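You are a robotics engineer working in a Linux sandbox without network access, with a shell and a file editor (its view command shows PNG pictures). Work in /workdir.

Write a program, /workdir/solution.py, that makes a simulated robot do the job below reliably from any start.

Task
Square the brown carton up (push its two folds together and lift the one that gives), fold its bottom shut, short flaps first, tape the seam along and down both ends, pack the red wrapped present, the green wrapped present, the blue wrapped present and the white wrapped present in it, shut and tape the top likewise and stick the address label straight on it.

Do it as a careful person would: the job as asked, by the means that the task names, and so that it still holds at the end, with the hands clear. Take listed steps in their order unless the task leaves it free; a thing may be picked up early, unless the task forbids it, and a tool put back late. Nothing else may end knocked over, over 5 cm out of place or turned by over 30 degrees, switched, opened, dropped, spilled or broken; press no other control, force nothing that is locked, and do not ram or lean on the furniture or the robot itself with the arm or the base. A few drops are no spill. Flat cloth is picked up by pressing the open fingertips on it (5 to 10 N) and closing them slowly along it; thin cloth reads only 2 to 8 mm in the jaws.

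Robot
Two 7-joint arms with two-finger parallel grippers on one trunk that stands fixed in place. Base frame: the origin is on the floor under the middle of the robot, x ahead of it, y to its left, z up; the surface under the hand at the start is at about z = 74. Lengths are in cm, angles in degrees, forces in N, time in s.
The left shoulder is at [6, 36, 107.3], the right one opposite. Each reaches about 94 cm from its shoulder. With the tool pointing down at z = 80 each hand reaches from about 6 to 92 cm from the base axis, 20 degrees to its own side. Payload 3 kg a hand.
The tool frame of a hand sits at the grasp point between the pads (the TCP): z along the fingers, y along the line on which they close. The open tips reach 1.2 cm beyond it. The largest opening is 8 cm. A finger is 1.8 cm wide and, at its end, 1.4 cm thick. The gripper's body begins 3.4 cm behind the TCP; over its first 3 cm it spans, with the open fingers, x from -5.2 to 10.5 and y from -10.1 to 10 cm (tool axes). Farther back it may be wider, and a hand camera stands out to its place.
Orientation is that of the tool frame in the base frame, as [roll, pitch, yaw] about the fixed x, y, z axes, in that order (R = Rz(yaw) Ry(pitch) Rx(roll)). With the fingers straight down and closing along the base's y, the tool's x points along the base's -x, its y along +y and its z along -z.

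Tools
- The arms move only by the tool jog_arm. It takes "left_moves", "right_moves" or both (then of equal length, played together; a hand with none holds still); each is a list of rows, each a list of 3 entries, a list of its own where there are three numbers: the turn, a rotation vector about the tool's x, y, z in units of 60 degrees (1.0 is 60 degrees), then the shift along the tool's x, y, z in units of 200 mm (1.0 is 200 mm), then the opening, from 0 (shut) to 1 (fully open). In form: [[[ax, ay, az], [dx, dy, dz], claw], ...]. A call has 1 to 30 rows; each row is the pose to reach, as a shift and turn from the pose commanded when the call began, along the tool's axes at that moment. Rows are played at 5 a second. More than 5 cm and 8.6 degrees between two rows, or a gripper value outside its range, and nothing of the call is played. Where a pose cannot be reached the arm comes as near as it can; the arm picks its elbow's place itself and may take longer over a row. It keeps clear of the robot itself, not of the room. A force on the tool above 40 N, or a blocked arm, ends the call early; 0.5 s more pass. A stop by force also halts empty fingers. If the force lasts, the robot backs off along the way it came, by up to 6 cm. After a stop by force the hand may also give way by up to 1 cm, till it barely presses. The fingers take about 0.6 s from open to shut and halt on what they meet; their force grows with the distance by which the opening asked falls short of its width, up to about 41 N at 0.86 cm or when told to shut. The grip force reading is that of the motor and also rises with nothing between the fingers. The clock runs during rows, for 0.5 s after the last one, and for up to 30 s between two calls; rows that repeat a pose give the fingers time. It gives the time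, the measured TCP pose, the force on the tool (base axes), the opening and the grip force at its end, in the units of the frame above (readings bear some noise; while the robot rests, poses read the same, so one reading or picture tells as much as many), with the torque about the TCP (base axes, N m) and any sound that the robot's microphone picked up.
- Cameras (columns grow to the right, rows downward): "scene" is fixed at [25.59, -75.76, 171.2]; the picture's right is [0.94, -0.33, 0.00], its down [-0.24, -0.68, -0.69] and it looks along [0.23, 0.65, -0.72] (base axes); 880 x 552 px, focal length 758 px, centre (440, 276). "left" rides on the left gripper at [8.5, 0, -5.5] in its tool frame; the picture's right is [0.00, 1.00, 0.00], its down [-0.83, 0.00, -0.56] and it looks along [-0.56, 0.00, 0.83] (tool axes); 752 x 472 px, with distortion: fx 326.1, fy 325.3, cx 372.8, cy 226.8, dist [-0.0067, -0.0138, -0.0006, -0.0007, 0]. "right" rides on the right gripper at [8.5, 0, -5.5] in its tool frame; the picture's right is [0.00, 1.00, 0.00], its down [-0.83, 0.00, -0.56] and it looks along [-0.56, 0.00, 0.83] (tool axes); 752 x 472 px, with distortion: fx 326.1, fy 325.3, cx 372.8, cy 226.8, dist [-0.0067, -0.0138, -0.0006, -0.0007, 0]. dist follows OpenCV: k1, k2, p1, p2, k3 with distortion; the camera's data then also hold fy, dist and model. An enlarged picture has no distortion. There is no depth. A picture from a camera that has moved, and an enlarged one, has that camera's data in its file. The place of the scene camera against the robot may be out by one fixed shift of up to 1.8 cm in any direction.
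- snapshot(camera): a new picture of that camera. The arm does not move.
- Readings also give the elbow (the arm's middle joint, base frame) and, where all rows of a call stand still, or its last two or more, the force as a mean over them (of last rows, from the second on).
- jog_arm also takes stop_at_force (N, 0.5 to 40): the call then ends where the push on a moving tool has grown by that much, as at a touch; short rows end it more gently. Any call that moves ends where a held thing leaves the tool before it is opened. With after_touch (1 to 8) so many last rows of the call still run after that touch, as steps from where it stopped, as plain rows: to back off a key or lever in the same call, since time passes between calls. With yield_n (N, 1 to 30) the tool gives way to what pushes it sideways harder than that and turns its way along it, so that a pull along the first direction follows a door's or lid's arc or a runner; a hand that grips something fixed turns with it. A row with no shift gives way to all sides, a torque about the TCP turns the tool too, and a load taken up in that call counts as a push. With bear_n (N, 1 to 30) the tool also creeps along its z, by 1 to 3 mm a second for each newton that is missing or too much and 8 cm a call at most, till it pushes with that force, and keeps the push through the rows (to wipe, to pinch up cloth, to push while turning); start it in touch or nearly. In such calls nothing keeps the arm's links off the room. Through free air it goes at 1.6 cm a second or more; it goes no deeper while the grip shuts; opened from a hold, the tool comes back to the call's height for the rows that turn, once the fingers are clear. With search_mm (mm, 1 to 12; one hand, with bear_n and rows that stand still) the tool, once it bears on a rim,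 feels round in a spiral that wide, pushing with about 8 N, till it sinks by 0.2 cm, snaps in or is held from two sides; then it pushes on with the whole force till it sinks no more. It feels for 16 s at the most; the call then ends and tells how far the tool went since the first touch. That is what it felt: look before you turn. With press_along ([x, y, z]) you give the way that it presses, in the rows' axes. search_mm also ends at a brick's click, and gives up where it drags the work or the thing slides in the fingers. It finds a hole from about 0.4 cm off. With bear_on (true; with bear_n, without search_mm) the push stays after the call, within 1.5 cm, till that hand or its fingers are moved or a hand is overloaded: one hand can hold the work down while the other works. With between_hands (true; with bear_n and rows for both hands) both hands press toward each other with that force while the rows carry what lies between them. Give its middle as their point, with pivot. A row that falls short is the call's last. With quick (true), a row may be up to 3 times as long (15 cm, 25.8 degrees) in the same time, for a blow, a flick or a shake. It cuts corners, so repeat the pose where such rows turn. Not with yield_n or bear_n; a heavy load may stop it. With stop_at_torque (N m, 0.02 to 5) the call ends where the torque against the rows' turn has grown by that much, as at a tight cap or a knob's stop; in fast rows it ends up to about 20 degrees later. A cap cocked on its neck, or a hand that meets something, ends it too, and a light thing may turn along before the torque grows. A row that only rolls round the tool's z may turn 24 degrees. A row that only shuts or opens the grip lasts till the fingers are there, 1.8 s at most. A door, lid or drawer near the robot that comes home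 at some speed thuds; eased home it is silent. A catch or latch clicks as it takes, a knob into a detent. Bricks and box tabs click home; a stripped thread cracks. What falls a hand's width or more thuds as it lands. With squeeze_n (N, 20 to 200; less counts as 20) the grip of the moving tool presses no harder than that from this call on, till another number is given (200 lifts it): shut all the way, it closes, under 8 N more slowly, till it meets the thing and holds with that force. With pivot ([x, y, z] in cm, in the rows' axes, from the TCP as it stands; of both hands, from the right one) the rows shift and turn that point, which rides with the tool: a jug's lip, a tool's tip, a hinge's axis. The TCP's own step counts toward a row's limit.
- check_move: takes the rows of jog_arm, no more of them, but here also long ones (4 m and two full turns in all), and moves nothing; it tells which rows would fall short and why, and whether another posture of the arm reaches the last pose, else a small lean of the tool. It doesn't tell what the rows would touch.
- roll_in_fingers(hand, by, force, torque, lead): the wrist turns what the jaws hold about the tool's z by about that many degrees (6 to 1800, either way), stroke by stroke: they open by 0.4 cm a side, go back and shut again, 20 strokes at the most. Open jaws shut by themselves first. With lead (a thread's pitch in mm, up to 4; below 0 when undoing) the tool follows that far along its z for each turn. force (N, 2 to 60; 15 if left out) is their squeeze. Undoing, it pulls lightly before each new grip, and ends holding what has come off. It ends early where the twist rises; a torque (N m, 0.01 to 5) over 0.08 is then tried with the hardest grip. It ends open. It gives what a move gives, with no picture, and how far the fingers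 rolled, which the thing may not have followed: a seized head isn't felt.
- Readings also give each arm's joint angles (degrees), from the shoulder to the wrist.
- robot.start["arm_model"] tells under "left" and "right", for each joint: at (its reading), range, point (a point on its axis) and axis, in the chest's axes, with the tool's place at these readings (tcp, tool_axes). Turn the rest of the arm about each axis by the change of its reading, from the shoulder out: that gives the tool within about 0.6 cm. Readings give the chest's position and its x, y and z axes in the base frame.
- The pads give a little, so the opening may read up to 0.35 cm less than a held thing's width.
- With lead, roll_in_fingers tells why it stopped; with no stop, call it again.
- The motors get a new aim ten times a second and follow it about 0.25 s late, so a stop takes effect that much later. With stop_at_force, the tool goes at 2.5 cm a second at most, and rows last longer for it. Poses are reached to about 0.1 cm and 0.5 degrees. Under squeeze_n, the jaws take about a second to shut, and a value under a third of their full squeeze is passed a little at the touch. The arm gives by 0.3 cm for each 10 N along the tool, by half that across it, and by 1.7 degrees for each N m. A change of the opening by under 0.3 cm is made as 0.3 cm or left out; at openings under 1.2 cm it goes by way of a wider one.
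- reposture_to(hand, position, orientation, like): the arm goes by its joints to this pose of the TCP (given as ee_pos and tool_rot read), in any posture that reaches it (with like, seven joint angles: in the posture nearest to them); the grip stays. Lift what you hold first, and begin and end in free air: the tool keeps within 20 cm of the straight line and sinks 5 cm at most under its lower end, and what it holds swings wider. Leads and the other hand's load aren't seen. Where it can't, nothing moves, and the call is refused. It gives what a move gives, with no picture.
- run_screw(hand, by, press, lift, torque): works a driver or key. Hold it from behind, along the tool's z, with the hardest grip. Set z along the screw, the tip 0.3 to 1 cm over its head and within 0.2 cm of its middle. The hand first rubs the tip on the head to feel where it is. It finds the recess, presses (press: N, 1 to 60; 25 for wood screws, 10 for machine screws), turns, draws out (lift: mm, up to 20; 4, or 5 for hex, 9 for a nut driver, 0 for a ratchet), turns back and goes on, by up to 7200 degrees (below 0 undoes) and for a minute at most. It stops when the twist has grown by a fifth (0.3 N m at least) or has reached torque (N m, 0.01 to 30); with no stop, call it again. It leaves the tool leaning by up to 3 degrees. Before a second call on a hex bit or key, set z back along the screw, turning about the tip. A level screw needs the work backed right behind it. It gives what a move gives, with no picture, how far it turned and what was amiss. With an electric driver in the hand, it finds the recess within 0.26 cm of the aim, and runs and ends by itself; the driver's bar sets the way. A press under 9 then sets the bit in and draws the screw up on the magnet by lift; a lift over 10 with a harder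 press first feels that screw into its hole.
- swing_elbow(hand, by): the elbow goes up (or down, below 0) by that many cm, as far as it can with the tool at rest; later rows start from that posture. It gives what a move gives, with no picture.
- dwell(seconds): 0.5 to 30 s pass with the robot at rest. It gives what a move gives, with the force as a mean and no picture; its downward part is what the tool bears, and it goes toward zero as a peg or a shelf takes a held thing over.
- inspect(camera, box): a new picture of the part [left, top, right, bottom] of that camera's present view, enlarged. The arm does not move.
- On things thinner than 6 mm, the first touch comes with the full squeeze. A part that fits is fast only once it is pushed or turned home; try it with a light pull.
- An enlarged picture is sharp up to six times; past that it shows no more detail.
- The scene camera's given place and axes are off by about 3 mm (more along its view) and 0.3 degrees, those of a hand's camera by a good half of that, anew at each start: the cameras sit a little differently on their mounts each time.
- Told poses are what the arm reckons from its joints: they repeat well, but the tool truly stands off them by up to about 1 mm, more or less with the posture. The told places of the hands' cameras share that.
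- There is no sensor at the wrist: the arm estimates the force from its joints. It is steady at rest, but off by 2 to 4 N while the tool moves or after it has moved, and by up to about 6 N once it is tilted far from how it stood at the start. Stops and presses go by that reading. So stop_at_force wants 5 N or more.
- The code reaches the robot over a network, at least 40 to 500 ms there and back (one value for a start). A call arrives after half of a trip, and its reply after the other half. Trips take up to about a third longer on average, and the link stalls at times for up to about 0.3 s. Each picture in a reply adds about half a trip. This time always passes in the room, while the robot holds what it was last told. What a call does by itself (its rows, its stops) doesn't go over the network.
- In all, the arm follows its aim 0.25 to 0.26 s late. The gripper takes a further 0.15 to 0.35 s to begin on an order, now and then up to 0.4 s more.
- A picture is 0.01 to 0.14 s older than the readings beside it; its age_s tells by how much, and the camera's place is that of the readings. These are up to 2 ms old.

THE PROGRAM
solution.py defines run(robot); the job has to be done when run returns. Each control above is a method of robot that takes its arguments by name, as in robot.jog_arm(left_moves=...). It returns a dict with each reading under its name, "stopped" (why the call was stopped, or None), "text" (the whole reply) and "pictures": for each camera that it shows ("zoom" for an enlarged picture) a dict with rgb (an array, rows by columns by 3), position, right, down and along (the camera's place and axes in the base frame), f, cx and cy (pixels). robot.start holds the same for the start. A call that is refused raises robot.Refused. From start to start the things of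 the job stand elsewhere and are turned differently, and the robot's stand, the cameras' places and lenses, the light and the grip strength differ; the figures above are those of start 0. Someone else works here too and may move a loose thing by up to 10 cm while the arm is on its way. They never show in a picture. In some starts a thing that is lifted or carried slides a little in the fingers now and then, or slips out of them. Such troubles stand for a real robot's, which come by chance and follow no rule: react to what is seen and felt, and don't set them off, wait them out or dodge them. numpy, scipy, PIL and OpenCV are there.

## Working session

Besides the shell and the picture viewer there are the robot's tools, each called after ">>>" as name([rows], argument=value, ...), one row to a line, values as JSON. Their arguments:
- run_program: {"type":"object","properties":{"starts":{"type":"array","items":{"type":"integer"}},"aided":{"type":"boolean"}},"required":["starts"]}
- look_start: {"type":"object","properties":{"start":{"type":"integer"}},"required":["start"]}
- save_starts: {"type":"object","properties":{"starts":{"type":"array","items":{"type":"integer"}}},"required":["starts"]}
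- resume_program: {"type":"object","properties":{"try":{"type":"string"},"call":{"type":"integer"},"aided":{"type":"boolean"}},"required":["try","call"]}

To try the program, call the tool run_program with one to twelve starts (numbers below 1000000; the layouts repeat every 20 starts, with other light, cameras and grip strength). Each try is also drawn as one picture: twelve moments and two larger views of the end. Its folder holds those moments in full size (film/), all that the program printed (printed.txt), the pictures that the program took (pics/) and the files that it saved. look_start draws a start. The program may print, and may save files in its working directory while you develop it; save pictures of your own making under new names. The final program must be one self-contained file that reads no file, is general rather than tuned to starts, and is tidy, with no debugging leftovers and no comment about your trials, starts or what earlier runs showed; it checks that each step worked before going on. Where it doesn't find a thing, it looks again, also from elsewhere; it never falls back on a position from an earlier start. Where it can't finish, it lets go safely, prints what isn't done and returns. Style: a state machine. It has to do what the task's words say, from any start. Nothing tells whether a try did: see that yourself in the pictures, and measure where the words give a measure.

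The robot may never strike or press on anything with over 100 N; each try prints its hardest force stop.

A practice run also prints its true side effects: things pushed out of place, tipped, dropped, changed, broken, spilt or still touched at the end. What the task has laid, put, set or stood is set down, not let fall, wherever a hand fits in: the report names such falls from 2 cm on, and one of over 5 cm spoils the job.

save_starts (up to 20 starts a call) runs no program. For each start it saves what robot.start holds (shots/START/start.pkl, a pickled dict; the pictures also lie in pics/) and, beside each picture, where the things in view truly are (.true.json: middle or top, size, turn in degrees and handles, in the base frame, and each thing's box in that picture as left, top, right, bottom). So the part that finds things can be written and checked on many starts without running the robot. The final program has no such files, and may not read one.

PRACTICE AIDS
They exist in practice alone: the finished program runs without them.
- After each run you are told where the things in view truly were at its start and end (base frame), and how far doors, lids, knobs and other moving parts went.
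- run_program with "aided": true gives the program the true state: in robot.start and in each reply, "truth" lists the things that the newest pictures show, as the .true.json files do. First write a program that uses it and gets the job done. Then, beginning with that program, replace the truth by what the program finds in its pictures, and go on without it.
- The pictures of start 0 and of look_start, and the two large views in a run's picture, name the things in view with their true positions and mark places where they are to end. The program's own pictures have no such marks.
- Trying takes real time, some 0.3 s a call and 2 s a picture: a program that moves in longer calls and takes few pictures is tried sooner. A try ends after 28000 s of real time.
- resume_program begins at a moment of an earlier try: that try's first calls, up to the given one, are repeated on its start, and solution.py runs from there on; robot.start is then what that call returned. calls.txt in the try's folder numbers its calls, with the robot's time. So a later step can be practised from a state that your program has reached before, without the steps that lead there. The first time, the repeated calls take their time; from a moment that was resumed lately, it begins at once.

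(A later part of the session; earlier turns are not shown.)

```bash
cd /workdir; cat src/p5*.py src/p6*.py src/p7*.py
```

```text
# ---------------------------------------------------------------- hand poses

TIP = vec(0, 0, 1.2)
TIP_EDGE = vec(0.9, 0, 1.2)
CAMERA = Pose([8.5, 0, -5.5], np.column_stack([(0, 1, 0), (-0.8268, 0, -0.5625), (-0.5625, 0, 0.8268)]))
SIGN = {LEFT: 1, RIGHT: -1}


def tool(point, R, opening=None, offset=TIP):
    """The hand pose that puts its fingertips (or another point of it) there."""
    return Pose(np.asarray(point, float) - R @ offset, R, opening)


def facing(pose):
    """The yaw of a hand that points about down."""
    return bearing(-pose.R[:, 0])


def leaning(yaw, lean):
    """Like down(yaw), with the hand leaning away from its camera."""
    return down(yaw) @ rot(Y, lean)


def aim_camera(position, target, up):
    along = unit(np.subtract(target, position))
    downward = unit(along * (up @ along) - up)
    return Pose(position, np.column_stack([np.cross(downward, along), downward, along])) @ CAMERA.inv()


def overlook(sign, centre, z, yaw=65):
    """Fingers down beside the centre, on the left (+1) or right, the camera looking across it."""
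    return Pose([*(centre[:2] - 13 * heading(-sign * yaw)[:2]), z], down(-sign * yaw), 8)


# In the flat carton's frame; sign +1 is the fold beside the short panel, the one that gives.

FLAT_HALF, FLAT_CREASE = 18.5, vec(3.5, 0, 0.35)
FOLD_CONTACT = vec(-0.9, 0, 0.5)


def beside_fold(sign, gap, z=1.4):
    return Pose([-sign * (FLAT_HALF + 0.9 + gap), 0, z], down(90 - 90 * sign), 4)


def fold_lifted(angle, preload):
    return beside_fold(1, -preload).moved(22 * vec(1 - cos(angle), 0, sin(angle)))


def folds_opened(sign, corner, roll, tilt):
    """At a fold while the tube, opened to this corner angle, rolls on its lower crease."""
    if sign > 0:
        point = vec(-22 * cos(corner - roll) - 0.5, 0, 22 * sin(corner - roll))
        lean = rot(X, -0.25 * tilt) @ rot(Y, -0.83 * tilt)  # askew, or the left wrist would come straight
    else:
        point, lean = vec(15 * cos(roll) + 0.1, 0, 15 * sin(roll) + 0.5), rot(Y, tilt)
    return tool(FLAT_CREASE + point, lean @ down(90 - 90 * sign), 4, FOLD_CONTACT)


def at_lying_flap(out, rise, pitch=62, opening=5):
    """In a frame on the crease of the lying tube's upper bottom flap, x into the tube."""
    return Pose([-out, 0, rise], rot(Y, -pitch) @ down(-90), opening)


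# In the standing carton's frame.

def against_flap(angle, radius, tilt, half_width, face):
    """(inward, up) from the crease of a fingertip that touches a flap's outer (+1) or inner (-1) face."""
    normal, corner = vec(cos(angle), -sin(angle)), half_width * vec(cos(tilt), sin(tilt))
    on_flap = radius * vec(sin(angle), cos(angle)) - (face + 1) * SKIN * normal
    return on_flap - face * corner * np.clip(3 * normal @ corner, -1, 1)


def at_short(end, inward, z):
    """Shut fingers over a short flap; the long flap passes between them and the camera."""
    return tool([end * (11 - inward), 3.7, z], rot(Y, 35 * end) @ down(-90), 0)


def push_short(end, angle):
    return at_short(end, *against_flap(angle, np.interp(angle, (90, 128), (4.5, 4)), 35, 1.4, 1))


def at_long(side, inward, z, tilt):
    return tool([0, side * (7.5 - inward), z + LONG_CREASE], rot(X, -side * tilt) @ down(-90 * side), 0)


def push_long_in(side, angle):
    radius, tilt = np.interp(angle, (-20, 0, 50, 90), (7, 6.5, 6.5, 5)), np.interp(angle, (30, 90), (35, 50))
    return at_long(side, *against_flap(angle, radius, tilt, 0.9, 1), tilt)


def push_long_out(side, angle):
    return at_long(side, *against_flap(angle, 6, 10, 0.9, -1), 10)


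def on_long_flap(angle, radius):
    """(distance from the seam, height) of a point on a long flap's outer face."""
    return (HALF_WIDTH - radius * sin(angle) + SKIN * cos(angle),
            LONG_CREASE + radius * cos(angle) + SKIN * sin(angle))


def pinch_right_flap(angle):
    return Pose([0, -HALF_WIDTH + 5.5 * sin(angle), 5.9], down(0), 4)


def press_short_flaps(x, z, lean):
    """One finger on each short flap, close to the left long flap."""
    return tool([x, 4.4 + z * sin(lean), z], rot(X, -lean) @ down(-90), 8)


def on_long_edge(side, angle, rise=-0.5, tilt=None):
    """Shut fingertips on a long flap's free edge: pushing its face instead would tip the carton over."""
    tilt = tilt or np.interp(angle, (0, 40, 60, 90), (20, 35, 35, 55))
    (y, z), slope = on_long_flap(angle, FLAP - 0.9), max(tilt, 90 - angle)
    return tool([-2.8 * side, side * (y - 0.9 * cos(slope)), z + 0.9 * sin(slope) + rise],
                rot(X, -side * tilt) @ down(-90 * side), 0)


def on_long_flaps(angle, rise=0):
    """At the near end, one finger on each long flap."""
    y, z = on_long_flap(angle, 5.3)
    return tool([-7, 0, z + rise], rot(Y, -15) @ down(0), min(2 * y, 8), TIP_EDGE)


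def hold_beside_tape(rise):
    return tool([5, 4.5, LID + rise], rot(X, -25) @ down(-90), 5, TIP_EDGE)


GUN_GRIP = Pose([-4.1, -1.77, 0], leaning(0, 8))
GUN_BESIDE_WALL = -(HALF_WIDTH + SKIN + 2.8)


def gun_on_lid(x, rise, tilt, y=0):
    """The gun's frame with its roller's axis at x on the seam, the handle tilted toward -x."""
    return tool([x, y, LID + rise], rot(Y, -tilt) @ np.column_stack([-Z, X, -Y]), offset=GUN_ROLLER)


FLIP_GRIP_Z, FLIP_Z, FLIP_END_Z = TABLE + 11.2, TABLE + 18.5, TABLE + 6.7


def squeeze_wall(side, z, turn, gap):
    """Open fingertips on a long wall of a carton turned about its cross axis; z counts from the frame."""
    tilt = 15 * cos(turn)
    point = [0, side * (HALF_WIDTH + SKIN + gap + 0.9 * abs(sin(tilt))), 0]
    return Pose([0, 0, z], rot(Y, turn)) @ tool(point, rot(X, -side * (90 - tilt)) @ down(-90 * side), 8)


def lay_label(angle, opening=0, back=0):
    """Holding the label's near end while the rest, standing on its far end, is tipped to this angle."""
    bend = [5.2 - 7.6 * cos(angle), 3.6, LID + 7.6 * sin(angle)]
    return tool(bend, rot(Y, -38 - 12 * angle / 57) @ down(-90), opening, TIP + (2.4 + back) * Z)


def at_label(inward, rise, pitch, opening):
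    """In the label's frame, with the fingertips this far past its free end."""
    return tool([LABEL[0, 0] + inward, 0, rise], rot(Y, pitch - 90) @ down(-90), opening)


# ---------------------------------------------------------------- room to work in

SHOULDER = {LEFT: vec(6, 36, 107.3), RIGHT: vec(6, -36, 107.3)}
EASY_REACH = (36, 73)
WALL = box((0, 120), (0, 50), (0, 100))
LEAFLET = box((0, 15), (-21, 21), (0, 28.2))


def cloud(solids):
    """Points about 1.5 cm apart on the lines between each solid's corners, as far as they are low enough to hit."""
    points = []
    for solid in solids:
        first, second = np.triu_indices(len(solid))
        shares = np.linspace(0, 1, 7)[:, None, None]
        points.append((solid[first] * shares + solid[second] * (1 - shares)).reshape(-1, 3))
    points = np.concatenate(points)
    rim = np.concatenate(solids)
    points = np.vstack([rim, points[np.unique(np.floor(points / 2.5), axis=0, return_index=True)[1]]])
    return points[points[:, 2] < TABLE + 30]


class Scene:
    """Where the things around the carton are."""

    def __init__(self):
        self.edge = self.right_end = self.left_end = None
        self.leaflet = self.gun = self.label = self.feeder = self.board = None
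        self.presents = {}

    def small_things(self):
        things = [(self.feeder, FEEDER), (self.label, LABEL), (self.board, BOARD)]
        things += [(self.gun, part) for part in (GUN_HANDLE, GUN_ROLL, GUN_NOSE)]
        things += [(present.frame, present_solid(present.size)) for present in self.presents.values() if present]
        return [(frame, solid) for frame, solid in things if frame is not None]

    def obstacles(self):
        things = self.small_things() + [(level(0, self.left_end, 0), WALL)]
        if self.leaflet:
            things.append((self.leaflet @ Pose([0, 0, 0], rot(Y, LEAFLET_LEAN)), LEAFLET))
        return things

    def clearances(self, points, carton=None):
        """Distance of the points from each obstacle, below 0 inside it."""
        distances = []
        for frame, solid in self.obstacles() + (carton.parts() if carton else []):
            local = frame.inv() @ points
            beyond = np.maximum(solid.min(0) - local, local - solid.max(0))
            if solid is GUN_ROLL:
                beyond = np.c_[np.hypot(*(local - solid.mean(0))[:, :2].T) - 5.4, beyond[:, 2]]
            distances.append((np.linalg.norm(np.maximum(beyond, 0), axis=1) + np.minimum(beyond.max(1), 0)).min())
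        return np.array(distances)

    def crowding(self, points, carton=None, room=2.5):
        return np.sum(np.maximum(room - self.clearances(points, carton), 0) ** 2)

    def best_place(self, poses, solids, yaws, wish):
        """(x, y, yaw) of a level frame in which these (hand, pose) pairs and solids have room and easy reach."""
        points = cloud(solids + [solid for _, pose in poses for solid in hand_at(pose)])
        wrists = np.array([pose @ (-21 * Z) for _, pose in poses])
        shoulders = np.array([SHOULDER[hand] for hand, _ in poses])

        def comfort(p):
            frame = level(*p, 0)
            reach = np.linalg.norm(frame @ wrists - shoulders, axis=1)
            excess = vec((EASY_REACH[0] - reach.min()) / 4, (reach.max() - EASY_REACH[1]) / 3,
                         self.edge + 15 - p[0], yaws[0] - p[2], p[2] - yaws[1])
            detour = np.sum(((p - wish) / (30, 30, 60)) ** 2)
            return -self.crowding(frame @ points) - np.sum(np.maximum(excess, 0) ** 2) - detour
        starts = box(self.edge + np.arange(15, 30, 4), wish[1] + np.arange(-12, 13, 4), np.linspace(*yaws, 4))
        tries = [climb(comfort, start, (2, 2, 4), 3) for start in sorted(starts, key=comfort)[-3:]]
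        return max(tries, key=lambda result: result[1])[0]

    def place_for_squaring(self, flat):
        table = level(0, 0, 0)
        poses = [(hand, table @ beside_fold(sign, 1)) for hand, sign in SIGN.items()]
        poses.append((LEFT, level(-1, -5, 90, TABLE + 14) @ at_lying_flap(12, 0)))
        return level(*self.best_place(poses, [table @ FLAT], (-95, -72), vec(*flat.p[:2], -85)))

    def way_to_slide(self, flat, goal):
        """Frames of the flat carton on a way that bends round what it would meet."""
        outline = cloud([FLAT])

        def way(bend):
            return [flat.toward(goal, share).moved(vec(*bend, 0) * sin(180 * share))
                    for share in np.linspace(0, 1, 13)[1:]]
        bend, _ = climb(lambda b: -sum(self.crowding(frame @ outline) for frame in way(b)) - b @ b / 4,
                        (0, 0), (2, 2), 2)
        return way(bend)

    def place_for_taping(self, z, wish):
        """For the bottom, with the carton on its flaps, there must also be room to turn it over."""
        frame = level(0, 0, 0, z)
        guns = frame @ [gun_on_lid(*at) for at in ((0, -3.5, 0, GUN_BESIDE_WALL - 12), (14, -5, 0), (14, 4, 0),
                                                   (-12, -5, 66), (-15, -5, 30))]
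        poses = [(RIGHT, gun @ GUN_GRIP) for gun in guns]
        solids = [solid for gun in guns[1:] for solid in gun_solids(gun)] + [drum(0, 0, 14, (TABLE, TABLE + 8))]
        if z == ON_FLAPS:
            poses += [(hand, squeeze_wall(sign, height, turn, 1.5)) for hand, sign in SIGN.items()
                      for height, turn in ((FLIP_GRIP_Z, 0), (FLIP_END_Z, 180))]
            solids.append(box((-11, 11), (-15.5, 15.5), (TABLE + 6, TABLE + 10)))
        return level(*self.best_place(poses, solids, (0, 21 if z == ON_FLAPS else 28), vec(*wish[:2], 15)), z)


# ---------------------------------------------------------------- the robot

class Trouble(Exception):
    """A step did not work."""


class Slip(Trouble):
    """What a hand carried has left it."""


class Arms:
    """Moves the hands through poses in the base frame and keeps their readings."""

    def __init__(self, robot):
        self.robot, self.sounds, self.table_colour = robot, [], {}
        self.read(robot.start)
        self.aim, self.trail, self.stopped = dict(self.pose), [], set()

    def read(self, reply):
        self.sounds += str(reply.get('heard') or '').replace(',', ' ').split()
        if 'left_ee_pos' in reply:
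            self.pose = {hand: Pose(reply[f'{hand}_ee_pos'],
                                    Rotation.from_euler('xyz', reply[f'{hand}_tool_rot'], degrees=True).as_matrix(),
                                    reply[f'{hand}_opening']) for hand in HANDS}
            self.force = {hand: np.array(reply[f'{hand}_force']) for hand in HANDS}
            self.squeeze = {hand: reply[f'{hand}_grasp_force'] for hand in HANDS}
            self.joints = {hand: np.array(reply[f'{hand}_joint angles']) for hand in HANDS}

    def call(self, tool_name, **arguments):
        try:
            reply = getattr(self.robot, tool_name)(**arguments)
        except self.robot.Refused as refusal:
            raise Trouble(f'{tool_name} was refused: {refusal}')
        self.read(reply)
        return reply

    def rows(self, paths, step, turn):
        """The hands' paths in step with each other, cut into rows of at most step cm and turn degrees."""
        rows = [dict(self.aim)]
        for index in range(max(map(len, paths.values()))):
            start = rows[-1]
            goal = {**start, **{hand: path[min(index, len(path) - 1)] for hand, path in paths.items()}}
            count = int(np.ceil(max(max(np.divide(start[hand].gap(goal[hand]), (step, turn))) for hand in paths)
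                                - 1e-6)) or 1
            rows += [{hand: start[hand].toward(goal[hand], share) for hand in HANDS}
                     for share in np.arange(1, count + 1) / count]
        return rows[1:]

    def move(self, left=None, right=None, step=3.5, turn=8, **options):
        """Go through these poses; True if stop_at_force ended the move at a touch."""
        paths = {hand: path if isinstance(path, list) else [path]
                 for hand, path in zip(HANDS, (left, right)) if path is not None}
        rows = self.rows(paths, step, turn)
        for part in np.array_split(rows, -(-len(rows) // 30)):
            moves = {f'{hand}_moves': [self.jog_row(hand, row[hand]) for row in part] for hand in paths}
            reply = self.call('jog_arm', **moves, **options)
            problem = reply['stopped'] or next((key for key in reply if 'out of reach' in key), None)
            passed = [self.aim, *part]
            if not problem:
                self.trail += passed[:-1]
                self.aim = dict(part[-1])
                continue
            nearest = np.argmin([sum(row[hand].gap(self.pose[hand])[0] for hand in paths) for row in passed])
            self.trail += passed[:nearest]
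            self.stopped.update(paths)
            self.aim = {**self.aim, **{hand: self.pose[hand].jaws(passed[nearest][hand].opening) for hand in paths}}
            if 'as much as was asked' in problem:
                return True
            raise (Slip if 'left the tool' in problem else Trouble)(problem.split(';')[0])
        return False

    def jog_row(self, hand, pose):
        change = self.aim[hand].inv() @ pose
        return [(rotvec(change.R) / 60).tolist(), (change.p / 20).tolist(), float(np.clip(pose.opening / 8, 0, 1))]

    def move_both(self, frame, pose_of, stations, **options):
        """Mirrored moves: pose_of(sign, *station) in the frame, for each station in turn."""
        return self.move(**{hand: [frame @ pose_of(sign, *np.atleast_1d(station)) for station in stations]
                            for hand, sign in SIGN.items()}, **options)

    def travel(self, above, **goals):
        """Up to this height, across, and down to the goals in free air, where an aim lost in a stop is set right."""
        self.move(**{hand: [self.aim[hand].up(max(above - self.aim[hand].p[2], 0)),
                            goal.up(max(above - goal.p[2], 0)), goal] for hand, goal in goals.items()})
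        for hand in self.stopped & set(goals):
            self.aim[hand] = self.pose[hand].jaws(goals[hand].opening)
        self.stopped -= set(goals)

    @contextmanager
    def carrying(self):
        """Should a move fail in here, what the hands still hold is taken back the way it came."""
        self.trail = []
        try:
            yield
        except Trouble as trouble:
            if self.trail and not isinstance(trouble, Slip):
                self.move(**{hand: [row[hand] for row in self.trail[::-1]] for hand in HANDS}, stop_at_force=15)
            raise

    def withdraw(self, hand, height):
        """Open the fingers if they hold something, feel back along them and rise to this height."""
        aim, width = self.aim[hand], self.pose[hand].opening
        if aim.p[2] < height - 1:
            if aim.opening < width - 0.1:
                self.grip(hand, width + 1.5)
            self.move(**{hand: self.aim[hand].moved(-4 * aim.R[:, 2])}, stop_at_force=15)
            self.move(**{hand: self.aim[hand].up(max(height - self.aim[hand].p[2], 0))}, step=1.5)

    def grip(self, hand, opening, **options):
        """The opening that the fingers come to."""
        self.move(**{hand: self.aim[hand].jaws(opening)}, **options)
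        return self.pose[hand].opening

    def unwind(self):
        """With the fingers down in free air: bring arms that have wound themselves up back to elbow up."""
        for hand, sign in SIGN.items():
            aim, third = self.aim[hand], 10 + 10 * sign
            if abs(self.joints[hand][2] - third) > 25 or abs(self.joints[hand][4]) > 60:
                like = [0, 10, third, 115, 0, 55, float(sign * facing(aim) + 20)]
                self.call('reposture_to', hand=hand, position=aim.p.tolist(), like=like,
                          orientation=Rotation.from_matrix(aim.R).as_euler('xyz', degrees=True).tolist())

    def look(self, hand, hidden=()):
        other = LEFT if hand == RIGHT else RIGHT
        picture = self.call('snapshot', camera=hand)['pictures'][hand]
        view = View(picture, hand_at(self.pose[hand])[:3] + hand_at(self.pose[other]) + list(hidden))
        if hand not in self.table_colour:
            self.table_colour[hand] = view.table_colour()
        view.balance(self.table_colour[hand])
        return view
```

```bash
cd /workdir; cat src/p1*.py src/p2*.py src/p3*.py
```

```text
"""Square, tape, pack and label a carton with two arms. Units: cm, degrees, N."""
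from collections import Counter, namedtuple
from contextlib import contextmanager
from copy import copy

import cv2
import numpy as np
from scipy.spatial.transform import Rotation

LEFT, RIGHT = HANDS = ('left', 'right')
X, Y, Z = np.eye(3)
TABLE = 74.0


# ---------------------------------------------------------------- geometry

def vec(*values):
    return np.array(values, float)


def unit(v):
    return np.asarray(v, float) / np.linalg.norm(v)


def sin(angle):
    return np.sin(np.radians(angle))


def cos(angle):
    return np.cos(np.radians(angle))


def wrap(angle, period=360):
    return (angle + period / 2) % period - period / 2


def heading(angle):
    return vec(cos(angle), sin(angle), 0)


def bearing(v):
    return np.degrees(np.arctan2(v[1], v[0]))


def rot(axis, angle):
    x, y, z = unit(axis)
    cross = np.array([[0, -z, y], [z, 0, -x], [-y, x, 0]])
    return np.eye(3) + sin(angle) * cross + (1 - cos(angle)) * cross @ cross


def rotvec(R):
    return np.degrees(Rotation.from_matrix(R).as_rotvec())


def down(yaw=0):
    """Fingers straight down, the hand camera looking along the heading yaw."""
    return np.column_stack([-heading(yaw), heading(yaw + 90), -Z])


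class Pose:
    """A rigid frame, for a hand also with an opening. `pose @ other` maps poses, points or lists of them."""

    def __init__(self, p, R=np.eye(3), opening=None):
        self.p, self.R, self.opening = np.array(p, float), R, opening

    def __matmul__(self, other):
        if isinstance(other, list):
            return [self @ item for item in other]
        if isinstance(other, Pose):
            return Pose(self.p + self.R @ other.p, self.R @ other.R, other.opening)
        return np.asarray(other, float) @ self.R.T + self.p

    @property
    def yaw(self):
        return bearing(self.R[:, 0])

    def inv(self):
        return Pose(-self.R.T @ self.p, self.R.T)

    def jaws(self, opening):
        return Pose(self.p, self.R, opening)

    def moved(self, shift):
        return Pose(self.p + shift, self.R, self.opening)

    def up(self, rise):
        return self.moved(Z * rise)

    def at_height(self, z):
        return self.up(z - self.p[2])

    def toward(self, other, share):
        turn = Rotation.from_rotvec(np.radians(share * rotvec(self.R.T @ other.R)))
        opening = self.opening
        if opening is not None and other.opening is not None:
            opening += share * (other.opening - opening)
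        return Pose(self.p + share * (other.p - self.p), self.R @ turn.as_matrix(), opening)

    def gap(self, other):
        return np.linalg.norm(self.p - other.p), np.linalg.norm(rotvec(self.R.T @ other.R))


def level(x, y, yaw, z=TABLE):
    return Pose([x, y, z], rot(Z, yaw))


def box(xs, ys, zs):
    return np.array([(x, y, z) for x in xs for y in ys for z in zs], float)


def drum(x, y, radius, zs):
    return np.array([(x + radius * cos(a), y + radius * sin(a), z) for z in zs for a in range(0, 360, 15)])


def climb(score, start, steps, rounds=4):
    """Pattern search for the highest score, halving the steps after each round."""
    best, steps = np.array(start, float), np.array(steps, float)
    top = score(best)
    for _ in range(rounds):
        moves = [sign * step for step in np.diag(steps) if step.any() for sign in (1, -1)]
        for _ in range(25):
            before = top
            for move in moves:
                value = score(best + move)
                if value > top:
                    best, top = best + move, value
            if top == before:
                break
        steps /= 2
    return best, top


# ---------------------------------------------------------------- pictures

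MAP_RES = 3
MAP_X, MAP_Y = np.arange(10, 115, 1 / MAP_RES), np.arange(-85, 75, 1 / MAP_RES)


def ramp(value, zero, width):
    return np.clip((value - zero) / width, -1, 1)


class View:
    """An undistorted picture as log-colour features; `warm` and `green` are 0 on the table."""

    def __init__(self, picture, blockers=()):
        self.position = np.array(picture['position'], float)
        self.axes = np.array([picture[k] for k in ('right', 'down', 'along')], float)
        self.focal = vec(picture['f'], picture.get('fy', picture['f']))
        self.centre = vec(picture['cx'], picture['cy'])
        matrix = np.vstack([np.c_[np.diag(self.focal), self.centre], Z])
        dist = np.array(picture.get('dist', np.zeros(5)), float)
        rgb = cv2.undistort(np.asarray(picture['rgb'], np.float32) + 6, matrix, dist)
        self.shape = rgb.shape[:2]
        self.seen = cv2.erode((rgb.min(-1) > 5.9).astype(np.uint8), np.ones((5, 5))) > 0
        self.hide(blockers)
        r, g, b = np.log(np.maximum(cv2.GaussianBlur(rgb, (0, 0), 0.8), 6)).transpose(2, 0, 1)
        self.warm, self.green, self.light = r - b, g - (r + b) / 2, (r + g + b) / 3

    def hide(self, solids, margin=0.25):
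        self.seen &= ~self.cover([solid + margin * np.sign(solid - solid.mean(0)) for solid in solids])

    def table_colour(self):
        """The table is the coolest large area in front of the robot."""
        region = self.seen & self.cover([box((40, 70), (-50, 40), (TABLE,))])
        region &= abs(self.warm - np.percentile(self.warm[region], 20)) < 0.1
        return np.median(self.warm[region]), np.median(self.green[region])

    def balance(self, table_colour):
        self.warm -= table_colour[0]
        self.green -= table_colour[1]

    def project(self, points):
        local = (np.asarray(points, float) - self.position) @ self.axes.T
        return local[..., :2] / np.maximum(local[..., 2:], 1.0) * self.focal + self.centre

    def cover(self, solids, shrink=1):
        """Mask of the pixels that these convex solids fill."""
        mask = np.zeros((self.shape[0] // shrink, self.shape[1] // shrink), np.uint8)
        for solid in solids:
            if ((solid - self.position) @ self.axes[2]).max() > 1:
                corners = np.clip((self.project(solid) + 0.5) / shrink - 0.5, -3000, 3000)
                cv2.fillConvexPoly(mask, cv2.convexHull(np.int32(corners * 8)), 1, shift=3)
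        return mask > 0

    def pixels_per_cm(self, point):
        return self.focal[0] / np.linalg.norm(point - self.position)

    def outline(self, solids):
        """Samples of the silhouette: two vertex numbers, the share between them, the outward normal."""
        samples, first = [], 0
        for solid in solids:
            uv = self.project(solid)
            hull = cv2.convexHull(np.float32(uv), returnPoints=False).ravel()
            for a, b in zip(hull, np.roll(hull, -1)):
                length = np.linalg.norm(uv[b] - uv[a])
                if 2 < length < 3000:
                    normal = (uv[b] - uv[a])[::-1] * (1, -1) / length
                    count = int(length // 5) + 1
                    samples += [(first + a, first + b, (k + 0.5) / count, *normal) for k in range(count)]
            first += len(solid)
        samples = np.array(samples).reshape(-1, 5)
        uv, normals = self.outline_pixels(samples, solids), samples[:, 3:]
        free = np.float32(self.seen & ~self.cover(solids))
        keep = (sample(free, uv + 2.5 * normals) > 0.9) & (sample(np.float32(self.seen), uv - 2.5 * normals) > 0.9)
        return samples[keep]

    def outline_pixels(self, samples, solids):
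        uv = self.project(np.concatenate(solids))
        a, b, share = samples[:, 0].astype(int), samples[:, 1].astype(int), samples[:, 2:3]
        return uv[a] * (1 - share) + uv[b] * share


def sample(image, uv):
    if not len(uv):
        return np.zeros(uv.shape[:-1])
    grid = np.float32(uv).reshape(len(uv), -1, 2)
    return cv2.remap(np.float32(image), grid, None, cv2.INTER_LINEAR).reshape(uv.shape[:-1])


def plan_view(views, evidence, z):
    """The views' mean evidence on the level plane at height z, 0 where none sees it."""
    grid = np.stack(np.meshgrid(MAP_X, MAP_Y, [z], indexing='ij'), -1)[:, :, 0]
    total, weight = 0, 0
    for view in views:
        uv = view.project(grid)
        total = total + sample(evidence(view) * view.seen, uv)
        weight = weight + sample(view.seen, uv)
    return np.float32(total / np.maximum(weight, 1))


def spot(plan, patches, yaws):
    """Best (x, y, yaw) and score for a pattern of (weight, polygon) patches on a plan view."""
    reach = int(MAP_RES * max(np.hypot(*polygon[:, :2].T).max() for _, polygon in patches)) + 1
    padded = cv2.copyMakeBorder(plan, reach, reach, reach, reach, cv2.BORDER_CONSTANT, value=0)
    best = (None, -np.inf)
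    for yaw in yaws:
        pattern = np.zeros((2 * reach + 1,) * 2, np.float32)
        for weight, polygon in patches:
            corners = (polygon @ rot(Z, yaw).T)[:, 1::-1] * MAP_RES + reach
            cv2.fillConvexPoly(pattern, cv2.convexHull(np.int32(corners * 8)), weight, shift=3)
        _, score, _, (j, i) = cv2.minMaxLoc(cv2.matchTemplate(padded, pattern / abs(pattern).sum(), cv2.TM_CCORR))
        if score > best[1]:
            best = (vec(MAP_X[i], MAP_Y[j], yaw), score)
    return best


def fit(views, evidence, model, start, spread, rough=True):
    """Fit model(params) -> convex solids to the evidence (+1 on the thing, -1 beside it).

    Returns the parameters and the share of the silhouette that lies on an edge of the evidence.
    """
    start, spread = np.array(start, float), np.array(spread, float)
    maps = [np.float32(evidence(view) * view.seen) for view in views]
    params, free = start.copy(), np.flatnonzero(spread)
    if rough:
        small = [cv2.resize(m, (m.shape[1] // 2, m.shape[0] // 2), interpolation=cv2.INTER_AREA) for m in maps]

        def overlap(p):
            solids = model(p)
            area = sum(m[view.cover(solids, 2)].sum() for view, m in zip(views, small))
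            return area - 5 * np.sum(((p - start)[free] / spread[free]) ** 2)
        params, _ = climb(overlap, start, spread)
    for reach in (8, 6, 4, 4):
        solids = model(params)
        nudged = [model(params + 0.01 * np.diag(spread)[i]) for i in free]
        slopes, offsets, total = [], [], 0
        for view, image in zip(views, maps):
            samples = view.outline(solids)
            uv, normals = view.outline_pixels(samples, solids), samples[:, 3:]
            offset, found = edge_offsets(image, uv, normals, reach)
            moves = [((view.outline_pixels(samples, other) - uv) * normals).sum(1) / 0.01 for other in nudged]
            slopes.append(np.transpose(moves)[found])
            offsets.append(offset[found])
            total += len(samples)
        slopes, offsets = np.concatenate(slopes), np.concatenate(offsets)
        step, pull = np.zeros(len(free)), (start - params)[free] / spread[free]
        for width in (reach, reach / 2, reach / 3):
            weights = 0.1 / (1 + ((offsets - slopes @ step) / width) ** 2) ** 2
            step = np.linalg.solve(slopes.T * weights @ slopes + np.eye(len(free)), slopes.T * weights @ offsets + pull)
        params[free] += step * spread[free]
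    return params, np.sum(abs(offsets - slopes @ step) < 3.5) / max(total, 20)


def edge_offsets(image, uv, normals, reach):
    """How far along each normal the evidence drops, and whether it does so within reach."""
    along = np.arange(-reach - 3, reach + 3.1, 0.5)
    profile = sample(image, uv[:, None] + along[:, None] * normals[:, None])
    sums = np.cumsum(np.c_[np.zeros(len(uv)), profile], 1)
    middles = np.arange(6, len(along) - 6)
    drop = (sums[:, middles] - sums[:, middles - 6] - sums[:, middles + 7] + sums[:, middles + 1]) / 6
    best = np.argmax(drop - 0.02 * abs(along[middles]), 1)
    near = np.clip(drop - 0.7 * drop[np.arange(len(uv)), best][:, None], 0, None)
    near *= abs(middles - middles[best][:, None]) <= 3
    return near @ along[middles] / np.maximum(near.sum(1), 1e-6), drop.max(1, initial=0) > 0.9


# ---------------------------------------------------------------- the things: shapes, colours, finding them

PRESENTS = {'red': (7.0, 4.4, 3.4), 'green': (5.0, 5.0, 3.8), 'blue': (6.6, 4.0, 2.8), 'white': (5.6, 4.6, 3.2)}
Present = namedtuple('Present', 'frame size')
BOARD = box((-9.5, 9.5), (-8.5, 8.5), (0, 0.8))
LABEL_Z = TABLE + 7.5
LABEL = box((-5.7, 5.7), (-3.8, 3.8), (0,))
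FEEDER = box((-3.3, 8.5), (-6, 6), (-7.5, 0))
LEAFLET_LEAN = 20
GUN_Z = TABLE + 2.9
GUN_HUB = drum(3.6, 0.87, 3.63, (2.45,))
GUN_HANDLE = box((-15.3, -2.4), (-2.87, -0.69), (-1.55, 1.55))
GUN_ROLL = drum(3.6, 0.87, 5.4, (-2.9, 2.6))
GUN_NOSE = box((7.5, 15.4), (-6.4, -1.5), (-2.9, 2.6))
GUN_ROLLER = vec(14.15, -5.15, 0)
CORNERS = box((-1, 1), (-1, 1), (-1, 1))
FLAT = box((-18.3, 18.3), (-12.5, 12.5), (0.1, 1.0))


def rectangle(x0, x1, y0, y1):
    return box((x0, x1), (y0, y1), (0,))


def shade(view):
    """Log brightness against the table's."""
    table = view.seen & (abs(view.warm) < 0.08) & (view.light > np.percentile(view.light, 25))
    return view.light - np.median(view.light[table if table.sum() > 500 else view.seen])


def cardboard(view):
    return ramp(view.warm, 0.5, 0.2)


def red_plastic(view):
    return ramp(-view.green, 0.2, 0.2)


def off_table(view):
    return np.maximum(ramp(abs(view.warm), 0.15, 0.06), ramp(-shade(view), 1.2, 0.2))


def wrapping(view, name):
    """Evidence for a present's paper; its ribbon counts as background."""
    if name == 'red':
        mask = (view.green < -0.2) & (view.warm > 0.6)
    elif name == 'green':
        mask = view.green - 0.35 * np.maximum(view.warm, 0) > 0.3
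    elif name == 'blue':
        mask = (view.warm < -0.45) & (shade(view) > -1.3 + 0.8 * (view.warm + 0.6)) & (view.green < 0.5)
    else:
        dark = np.maximum(-shade(view), 0)
        mask = (view.warm > 0.1) & (view.warm < 0.45 + 0.3 * dark) & (abs(view.green) < 0.15) & (dark < 1.1)
    return 2 * cv2.GaussianBlur(np.float32(mask), (0, 0), 1) - 1


def without(plan, solids):
    """The plan view with these solids' footprints counted as background."""
    plan = plan.copy()
    for solid in solids:
        corners = (solid[:, 1::-1] - (MAP_Y[0], MAP_X[0])) * MAP_RES
        cv2.fillConvexPoly(plan, cv2.convexHull(np.int32(corners)), -1)
    return plan


def find_table(views):
    """x of the table's near edge and y of its right and left ends."""
    plan = cv2.blur(plan_view(views, off_table, TABLE), (9, 3))
    step = np.roll(plan, 2, 0) - np.roll(plan, -2, 0)
    edge = MAP_X[np.argmax(step[:, abs(MAP_Y) < 45].mean(1) * (MAP_X < 55))]
    band = plan[(MAP_X > edge + 3) & (MAP_X < edge + 35)].mean(0)
    ends = MAP_Y[band < -0.6]
    return edge, ends.min(), ends.max()


def find_leaflet(views, edge):
    """Frame at the middle of the leaflet's foot, x away from the robot."""
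    plan = plan_view(views, lambda view: off_table(view) * (view.warm < 0.55) * (shade(view) > -1.2), TABLE)
    plan[(MAP_X < edge + 22) | (MAP_X > edge + 65)] = 0
    pattern = [(-1, rectangle(-3, 3, -25, 25)), (1, rectangle(0, 4, -21, 21))]
    place, score = spot(plan, pattern, range(-40, 41, 2))
    return level(*place) if score > 0.35 else None


def follow_flat_carton(views, flat):
    place, match = fit(views, cardboard, lambda p: [level(*p) @ FLAT], (*flat.p[:2], flat.yaw), (3, 3, 8))
    return level(*place) if match > 0.42 else None


def find_flat_carton(views):
    """Frame at the flat carton's middle, x from the fold beside the short panel to the other fold."""
    pattern = [(-1, rectangle(-21, 21, -15, 15)), (1, FLAT)]
    place, score = spot(plan_view(views, cardboard, TABLE + 1), pattern, range(0, 180, 5))
    flat = follow_flat_carton(views, level(*place))
    if score < 0.6 or flat is None:
        return None

    def slots(frame):
        points = frame @ box(np.arange(-4.2, -2.7, 0.1), np.r_[-11:-6:0.5, 6:11:0.5], (1.2,))
        depths = [np.ptp(sample(view.light, view.project(points)).reshape(15, -1), axis=0) for view in views]
        return np.median(depths, axis=1).sum()
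    return max((flat, flat @ level(0, 0, 180, 0)), key=slots)


def gun_solids(frame):
    return [frame @ part for part in (GUN_HANDLE, GUN_ROLL, GUN_NOSE)]


def find_gun(views):
    """Frame of the tape gun on the table, x from its handle to its roller."""
    pattern = [(-0.5, drum(3.6, 0.87, 5.4, (0,))), (1, GUN_HUB), (1, GUN_HANDLE)]
    place, score = spot(plan_view(views, red_plastic, GUN_Z + 2), pattern, range(0, 360, 6))
    place, match = fit(views, red_plastic, lambda p: [level(*p, GUN_Z) @ part for part in (GUN_HUB, GUN_HANDLE)],
                       place, (1, 1, 4))
    return level(*place, GUN_Z) if score > 0.4 and match > 0.6 else None


def find_label(views):
    """Frame of the label on its feeder, x from its free end into the feeder."""
    plan = plan_view(views, lambda view: ramp(shade(view), -1.0, 0.3), LABEL_Z)
    place, score = spot(plan, [(-1, FEEDER), (1, LABEL)], range(0, 360, 6))
    stuck = rectangle(-2, 5.7, -3.8, 3.8)

    def paper(view):
        inside = view.cover([level(*place, LABEL_Z) @ stuck]) & view.seen
        return ramp(view.light, np.percentile(view.light[inside], 70) - 0.6, 0.3) if inside.any() else 0 * view.light
    place, match = fit(views, paper, lambda p: [level(*p, LABEL_Z) @ stuck], place, (0.5, 0.5, 4), rough=False)
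    return level(*place, LABEL_Z) if score > 0.55 and match > 0.4 else None


def find_label_on_lid(view, guess):
    """Frame of the label where it lies flat on the carton."""
    place, match = fit([view], lambda view: -cardboard(view), lambda p: [level(*p, guess.p[2]) @ LABEL],
                       (*guess.p[:2], guess.yaw), (0.7, 0.7, 5), rough=False)
    return level(*place, guess.p[2]) if match > 0.5 else None


def find_board(views, taken):
    plan = without(plan_view(views, lambda view: ramp(abs(view.warm), 0.15, 0.06), TABLE + 0.8), taken)
    place, score = spot(plan, [(-1, rectangle(-11.5, 11.5, -10.5, 10.5)), (1, BOARD)], range(0, 180, 4))
    return level(*place) if score > 0.6 else None


def present_solid(size):
    return box((-size[0] / 2, size[0] / 2), (-size[1] / 2, size[1] / 2), (0, size[2]))


def ribbon_samples(size):
    """Points on a present's two ribbons (weight below 0) and beside them, from its middle, with their normals."""
    points, normals, weights = [], [], []
    for band, run, face in ((0, 1, 2), (1, 0, 2), (0, 2, 1), (1, 2, 0)):
        along = np.arange(0.8 if run < 2 else 0.25, size[run] / 2 - 0.25, 0.5)
        for weight, across in ((-2, (-0.2, 0, 0.2)), (1, (-0.9, -0.7, -0.5, 0.5, 0.7, 0.9))):
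            grid = box(across, np.r_[-along, along], (-size[face] / 2, size[face] / 2))
            points.append(grid[:, np.argsort((band, run, face))])
            normals.append(np.sign(grid[:, 2:]) * np.eye(3)[face])
            weights.append(np.full(len(grid), weight))
    return np.concatenate(points), np.concatenate(normals), np.concatenate(weights)


def present_match(view, paper, pose, size, ribbons):
    """How well the ribbons and the outline of a present with its middle at this pose lie on the paper, 1 at best."""
    points, normals, weights = ribbons
    weights = weights * np.maximum(normals @ unit(pose.inv() @ view.position), 0)
    match = weights @ sample(paper, view.project(pose @ points)) / abs(weights).sum() / 2
    for sign in (1, -1):
        corners = view.project(pose @ (CORNERS * (np.array(size) / 2 - 0.25 * sign)))
        hull = cv2.convexHull(np.float32(corners))[:, 0]
        sides = np.roll(hull, -1, 0) - hull
        outline = sample(paper, hull[:, None] + np.arange(0.05, 1, 0.1)[:, None] * sides[:, None])
        match += sign * np.average(outline.mean(1), weights=np.hypot(*sides.T)) / 4
    return match


def find_present(view, name, board, taken):
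    """The present as it lies, also on its side or end: the frame under its middle and its size in that frame."""
    size, paper = PRESENTS[name], np.where(view.seen, wrapping(view, name), np.float32(-1))
    plan, ribbons = without(plan_view([view], lambda _: paper, TABLE + 2.5), taken), ribbon_samples(size)
    for _ in range(3):
        blob, _ = spot(plan, [(-0.4, drum(0, 0, 5, (0,))), (1, drum(0, 0, 2.5, (0,)))], (0,))
        rows, columns = np.nonzero((plan > 0) & (np.hypot(MAP_X[:, None] - blob[0], MAP_Y - blob[1]) < 6))
        if len(rows) < 3 * MAP_RES ** 2:
            break
        blob[:2] = MAP_X[rows].mean(), MAP_Y[columns].mean()
        ray, tries = vec(*blob[:2], TABLE + 2.5) - view.position, []
        for tumble in (np.eye(3), rot(X, 90), rot(Y, 90)):
            lying = abs(tumble @ size)

            def foot(p):
                on_board = (abs(board.inv() @ vec(*p[:2], TABLE)) < BOARD[-1])[:2].all()
                return level(*p, TABLE + on_board * BOARD[-1, 2])

            def match(p):
                return present_match(view, paper, foot(p) @ Pose(lying[2] / 2 * Z, tumble), size, ribbons)
            middle = view.position + ray * (foot(blob).p[2] + lying[2] / 2 - view.position[2]) / ray[2]
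            starts = (*middle[:2], 0) + box((-0.7, 0, 0.7), (-0.7, 0, 0.7), range(0, 180, 15))
            for start in sorted(starts, key=match)[-3:]:
                place, score = climb(match, start, (0.4, 0.4, 8))
                tries.append((score, Present(foot(place), lying)))
            score, present = max(tries, key=lambda result: result[0])
            if score > 0.66:
                break
        if score > 0.45:
            return present
        plan = without(plan, [drum(*blob[:2], 3, (0,))])
    return None


def hand_solids(opening):
    """Convex pieces of a gripper in its tool frame: fingers, body, box, camera, wrist."""
    half = opening / 2
    finger = np.vstack([box((-0.9, 0.9), (half, half + 1.4), (1.2,)), box((-1, 1), (half, half + 2.9), (-3.4,))])
    camera = np.array([(x, y, z) for x, z in ((7.5, -6.1), (9.3, -4.9), (10.9, -6.9), (9, -9)) for y in (-1.6, 1.6)])
    return [finger, finger * (1, -1, 1), box((-1.9, 1.9), (-10.1, 10.1), (-10.5, -3.4)),
            box((-5.4, -1.9), (-3, 3), (-8.3, -4.3)), camera, drum(0, 0, 4.4, (-29.5, -11))]


def hand_at(pose):
    return pose @ hand_solids(pose.opening or 0)
```

```bash
cd /workdir; cat src/p4*.py; cat dev/kin.py dev/data.py tools/sub.py; ls runs | tail -8
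```

```text
# ---------------------------------------------------------------- the carton
# Its frame lies in the middle of the upper short creases, x along the long walls. Flap angles count inward
# from upright. Side +1 is the long flap at +y, end +1 the short flap at +x.

HALF_LENGTH, HALF_WIDTH, SKIN, FLAP = 11.2, 7.7, 0.2, 7.5
LONG_CREASE, LID = 0.35, 0.6
ON_FLAPS, ON_BOTTOM = TABLE + 17.3, TABLE + 9.95


class Carton:
    """The standing carton: its frame, its shear and the angles of its upper flaps."""

    def __init__(self, frame, shear=0, long=(0, 0), short=(0, 0)):
        self.frame, self.shear = frame, shear
        self.long, self.short = dict(zip((1, -1), long)), dict(zip((1, -1), short))

    @classmethod
    def of(cls, params, z):
        return cls(level(*params[:3], z), params[3], params[4:6], params[6:8])

    def params(self):
        return vec(*self.frame.p[:2], self.frame.yaw, self.shear, *self.long.values(), *self.short.values())

    def flaps(self):
        """(frame, solid) of each upper flap."""
        across, flaps = heading(90 - self.shear), []
        for sign in (1, -1):
            flaps.append(flap(sign * HALF_WIDTH * across + LONG_CREASE * Z, -sign * X, 11, self.long[sign]))
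            flaps.append(flap(sign * HALF_LENGTH * X, sign * across, 7.3, self.short[sign]))
        return [(self.frame @ frame, solid) for frame, solid in flaps]

    def parts(self):
        """(frame, solid) of the body and the flaps."""
        body = box((-HALF_LENGTH - SKIN, HALF_LENGTH + SKIN), (-HALF_WIDTH - SKIN, HALF_WIDTH + SKIN),
                   (TABLE - self.frame.p[2], LONG_CREASE)) @ np.array([X, heading(90 - self.shear), Z])
        return [(self.frame, body)] + self.flaps()

    def solids(self):
        return [frame @ solid for frame, solid in self.parts()]

    def between_short_flaps(self, y):
        """The x of the middle of the gap between the short flaps."""
        return FLAP * (sin(self.short[-1]) - sin(self.short[1])) / 2 + y * sin(np.clip(self.shear, -3, 3))

    def placed(self, frame):
        return Carton(frame, self.shear, self.long.values(), self.short.values())


def fit_carton(views, guess):
    """The carton near this guess that fills the most cardboard in the pictures: (area, carton, match)."""
    evidence = [cardboard(view) * view.seen for view in views]

    def model(params):
        return Carton.of(params, guess.frame.p[2]).solids()

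    def area(params):
        solids = model(params)
        return sum(image[view.cover(solids)].sum() for view, image in zip(views, evidence))
    params, _ = fit(views, cardboard, model, guess.params(), (3, 3, 8, 0, 0, 0, 0, 0))
    for index, lowest in enumerate((-70, -70, 0, 0), 4):
        other = max((np.r_[params[:index], angle, params[index + 1:]] for angle in range(lowest, 91, 10)), key=area)
        if area(other) > area(params) + 250:
            params = other
    params, match = fit(views, cardboard, model, params, (0.5, 0.5, 2, 4, 6, 6, 6, 6))
    carton = Carton.of(params, guess.frame.p[2])
    for end, angle in carton.short.items():
        if 45 < angle < 80:
            carton.short[end] = short_flap_angle(views, carton, end)
    return area(params), carton, match


def short_flap_angle(views, carton, end):
    """A half-folded short flap hardly shows in the silhouette, but its free edge does against the dark inside."""
    across = heading(90 - carton.shear)
    outward = end * np.cross(across, Z)
    crease = end * HALF_LENGTH * X + np.linspace(-6, 6, 40)[:, None] * across

    def step(angle):
        along, normal = cos(angle) * Z - sin(angle) * outward, cos(angle) * outward + sin(angle) * Z
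        edge, inside = (carton.frame @ (crease + SKIN * normal + radius * along) for radius in (FLAP, FLAP + 0.4))
        return sum(np.mean(sample(view.light, view.project(edge)) - sample(view.light, view.project(inside)))
                   for view in views)
    return max(np.arange(50, 80, 0.5), key=step)


def best_carton(views, guesses):
    _, carton, match = max((fit_carton(views, guess) for guess in guesses), key=lambda result: result[0])
    return carton if match > 0.6 else None


def flap(crease, axis, half_width, angle):
    turn = rot(axis, -angle)
    frame = Pose(crease, np.column_stack([axis, turn @ np.cross(Z, axis), turn @ Z]))
    return frame, box((-half_width, half_width), (-SKIN, SKIN), (0, FLAP))


def lying_solid(x, y, yaw, corner):
    """The carton as a tube on its front wall, opened to this corner angle; x, y is that wall's middle."""
    lean = 2 * HALF_WIDTH * vec(cos(corner), 0, sin(corner))
    wall = box((-HALF_LENGTH - 0.1, HALF_LENGTH + 0.1), (-12.5, 12.5), (0,))
    return level(x, y, yaw) @ np.vstack([wall, wall + lean + 2 * SKIN * Z])


def find_lying_carton(views, flat):
    """(x, y, yaw, corner angle) of the opened tube that was this flat carton."""
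    start = (*(flat @ vec(-7.5, 0, 0))[:2], flat.yaw, 65)
    params, match = fit(views, cardboard, lambda p: [lying_solid(*p)], start, (3, 3, 8, 12))
    return params if match > 0.6 and params[3] > 35 else None
from lib import *
import pickle
M=pickle.load(open('/workdir/shots/0/start.pkl','rb'))['arm_model']
CH=vec(0,0,107.28)
def rod(a,t):
    K=np.array([[0,-a[2],a[1]],[a[2],0,-a[0]],[-a[1],a[0],0]]); return np.eye(3)+np.sin(t)*K+(1-np.cos(t))*K@K
def fk(h,q):
    m=M[h]; R=np.eye(3); p=np.zeros(3); A=[];P=[]
    for i in range(7):
        a=unit(m['axis'][i]); c=np.array(m['point'][i]); A.append(R@a); P.append(R@c+p+CH)
        Q=rod(a,np.radians(q[i]-m['at'][i])); p=p+R@(c-Q@c); R=R@Q
    return Pose(R@np.array(m['tcp'])+p+CH,R@np.array(m['tool_axes']).T),np.array(A),np.array(P)
def ik(h,T,q,it=60,pull=0.0):
    q=np.array(q,float); lo,hi=np.array(M[h]['range']).T; mid=(lo+hi)/2; half=(hi-lo)/2
    for k in range(it):
        F,A,P=fk(h,q); e=np.r_[(T.p-F.p)/20,np.radians(rotvec(T.R@F.R.T))]
        if np.abs(e).max()<2e-4 and k>2: break
        J=np.vstack([np.cross(A,F.p-P).T/20,A.T])
        u=(q-mid)/half; w=1/(1+ 30*np.abs(u)**8); Jw=J*w
        Ji=Jw.T@np.linalg.inv(Jw@J.T+1e-4*np.eye(6))
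        g=-0.05*np.sign(u)*np.abs(u)**7*(k<it-15)
        d=Ji@e+(np.eye(7)-Ji@J)@g; d*=min(1,0.25/max(np.abs(d).max(),1e-9))
        q=np.clip(q+np.degrees(d),lo,hi)
    F,_,P=fk(h,q); return q,F.gap(T),np.min(np.minimum(q-lo,hi-q)),P
def follow(h,poses,q=None,verbose=True):
    q=np.array(M[h]['at']) if q is None else q; cur=fk(h,q)[0]; worst=(0,0,999)
    for T in poses:
        d,a=cur.gap(T); n=int(max(1,d/5,a/10)); w=[0,0,999]
        for k in range(1,n+1):
            q,g,m,P=ik(h,cur.toward(T,k/n),q); w=[max(w[0],g[0]),max(w[1],g[1]),min(w[2],m)]
        cur=T; worst=(max(worst[0],w[0]),max(worst[1],w[1]),min(worst[2],w[2]))
        if verbose: print(h[0],T,np.round(q).astype(int).tolist(),'err %.1f %.1f margin %.0f'%tuple(w),'elbow',P[3].round().tolist(),'wrist',P[5].round().tolist())
    return q,worst
import glob, json, re, numpy as np, cam
def things(path):
    try: T=json.load(open(path.replace('.png','.true.json')))['things']
    except FileNotFoundError: return {}
    return {t['name']+(str(t['size'][0]) if t['name']=='wrapped present' else ''):t for t in T}
def survey():
    out=[]
    for d in sorted(glob.glob('/workdir/runs/04[123]_*')):
        n=int(d.split('start')[1])
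        if n==21: continue
        ps=sorted(glob.glob(d+'/pics/*.png')); T={}
        for p in ps+glob.glob(f'/workdir/shots/{n%20}/pics/*.png'): T={**things(p),**T}
        out.append((n,[p for p in ps if not p.split('/')[-1].startswith('000')],T))
    return sorted(out,key=lambda o:o[0]%20)
GUN={20:(58.5,-38.0,10),41:(55.8,-45.9,26),22:(60.8,-35.4,10),23:(69.9,-32.0,-6),25:(60.9,-42.9,13),26:(57.2,-46.2,25),28:(47.6,-45.4,9),30:(63.5,-43.0,10),31:(55.4,-42.8,5),33:(54.6,-33.0,29),34:(59.6,-40.8,-9),35:(50.7,-34.9,6),37:(42.6,-40.3,12),38:(53.5,-38.0,10)}
import main as M, cv2
def grow(s,m): c=s.mean(0); return s+m*np.sign(s-c)
CAMP=M.Pose([8.5,0,-5.5],np.column_stack([[0,1,0],[-0.8268,0,-0.5625],[-0.5625,0,0.8268]]))
def view(path,opening=8):
    c=cam.load(path); T=M.Pose(c['position'],np.column_stack([c['right'],c['down'],c['along']]))@CAMP.inv()
    v=M.View(c,[T@grow(s,0.25) for s in M.hand_solids(opening)[:3]]); v.tool=T; v.path=path; return v
def draw(v,solids,col=(0,255,0),im=None):
    if im is None:
        c=cam.load(v.path); im=cv2.undistort(c['rgb'],*cam.KD(c))[...,::-1].copy(); im[~v.seen]//=2
    for s in solids: cv2.polylines(im,[cv2.convexHull(np.int32(np.clip(v.project(s),-3000,3000)*8))],True,col,1,cv2.LINE_AA,3)
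    return im
def sheet(ims,cols,w,path='/workdir/view/m.png'):
    ims=[cv2.resize(i,(w,w*i.shape[0]//i.shape[1]),interpolation=cv2.INTER_AREA) for i in ims]
    ims+= [ims[0]*0]*(-len(ims)%cols)
    cv2.imwrite(path,np.vstack([np.hstack(ims[i:i+cols]) for i in range(0,len(ims),cols)]))
Q=[]
def spy():
    s0,f0=M.spot,M.fit
    def s(*a,**k): r=s0(*a,**k); Q.append('s%.2f'%r[1]); return r
    def f(*a,**k): r=f0(*a,**k); Q.append('m%.2f'%r[1]); return r
    c0=M.climb
    def c(*a,**k): r=c0(*a,**k); Q.append('c%.2f'%r[1]) if abs(r[1])<3 else 0; return r
    M.spot,M.fit,M.climb=s,f,c
def q(): r='['+' '.join(Q)+']'; Q.clear(); return r
def views(ps):
    V=[view(p) for p in ps]; tc=[V[0].table_colour(),V[1].table_colour()]
    for i,v in enumerate(V): v.balance(tc[i%2])
    return V
def gray(e): return cv2.cvtColor(np.uint8(np.clip(e*127+127,0,255)),cv2.COLOR_GRAY2BGR)
import pickle, os
def look(run,n):
    """The View of snapshot call n of that run, as the program had it."""
    d=pickle.load(open(f'{run}/look_{n}.pkl','rb')); h=d['hand']
    for p in sorted(glob.glob(f'{run}/pics/*_{h}.json')):
        if np.abs(np.array(json.load(open(p))['position'])-d['position']).max()<0.02 and int(os.path.basename(p)[:3])>=min(n,d.get('pic',n))*(not d.get('resumed')): break
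    else: return None
    o='left' if h=='right' else 'right'; p=p[:-4]+'png'
    v=M.View(cam.load(p),M.hand_at(d['pose'][h])[:3]+M.hand_at(d['pose'][o])+d['hidden']); v.balance(d['colour']); v.path=p; v.truth=d['truth']; return v
def fits(pattern):
    for f in sorted(glob.glob('/workdir/runs/'+pattern+'/fit_*.pkl'),key=lambda f:(os.path.dirname(f),int(f.split('_')[-1][:-4]))):
        d=pickle.load(open(f,'rb')); d['run']=os.path.dirname(f); d['tag']=f.split('/')[-2].replace('start','')+'#'+f.split('_')[-1][:-4]; yield d
def true_flaps(d):
    """true (long +1,-1, short +1,-1) upper flap angles in the fitted frame, and the true centre there"""
    T=d['truth']; K=d['got'].frame; end='bottom' if T['brown carton front bottom flap']['centre'][2]>T['brown carton front wall' if 'brown carton front wall' in T else 'brown carton']['centre'][2] else 'top'
    w={n:K.inv()@M.vec(*T['brown carton'+('' if n=='front' else f' {n} wall')]['centre']) for n in('front','back','left','right')}
    a=lambda n:T.get(f'brown carton {n} {end} flap',{}).get('now',np.nan)
    return [a(n) for n in sorted(('front','back'),key=lambda n:-w[n][1])]+[a(n) for n in sorted(('left','right'),key=lambda n:-w[n][0])],(w['front']+w['back'])/2
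def sub(f,a,b):
    s=open(f).read(); assert s.count(a)==1,(f,a,s.count(a)); open(f,'w').write(s.replace(a,b))
def between(f,a,b,new):
    s=open(f).read(); i=s.index(a); j=s.index(b,i+1) if b else len(s); open(f,'w').write(s[:i]+new+s[j:])
P={n:__import__('glob').glob('/workdir/src/p%d*.py'%n)[0] for n in range(1,9)}
057_start3
058_start3
059_start100
059_start101
059_start102
059_start103
059_start104
059_start106
```

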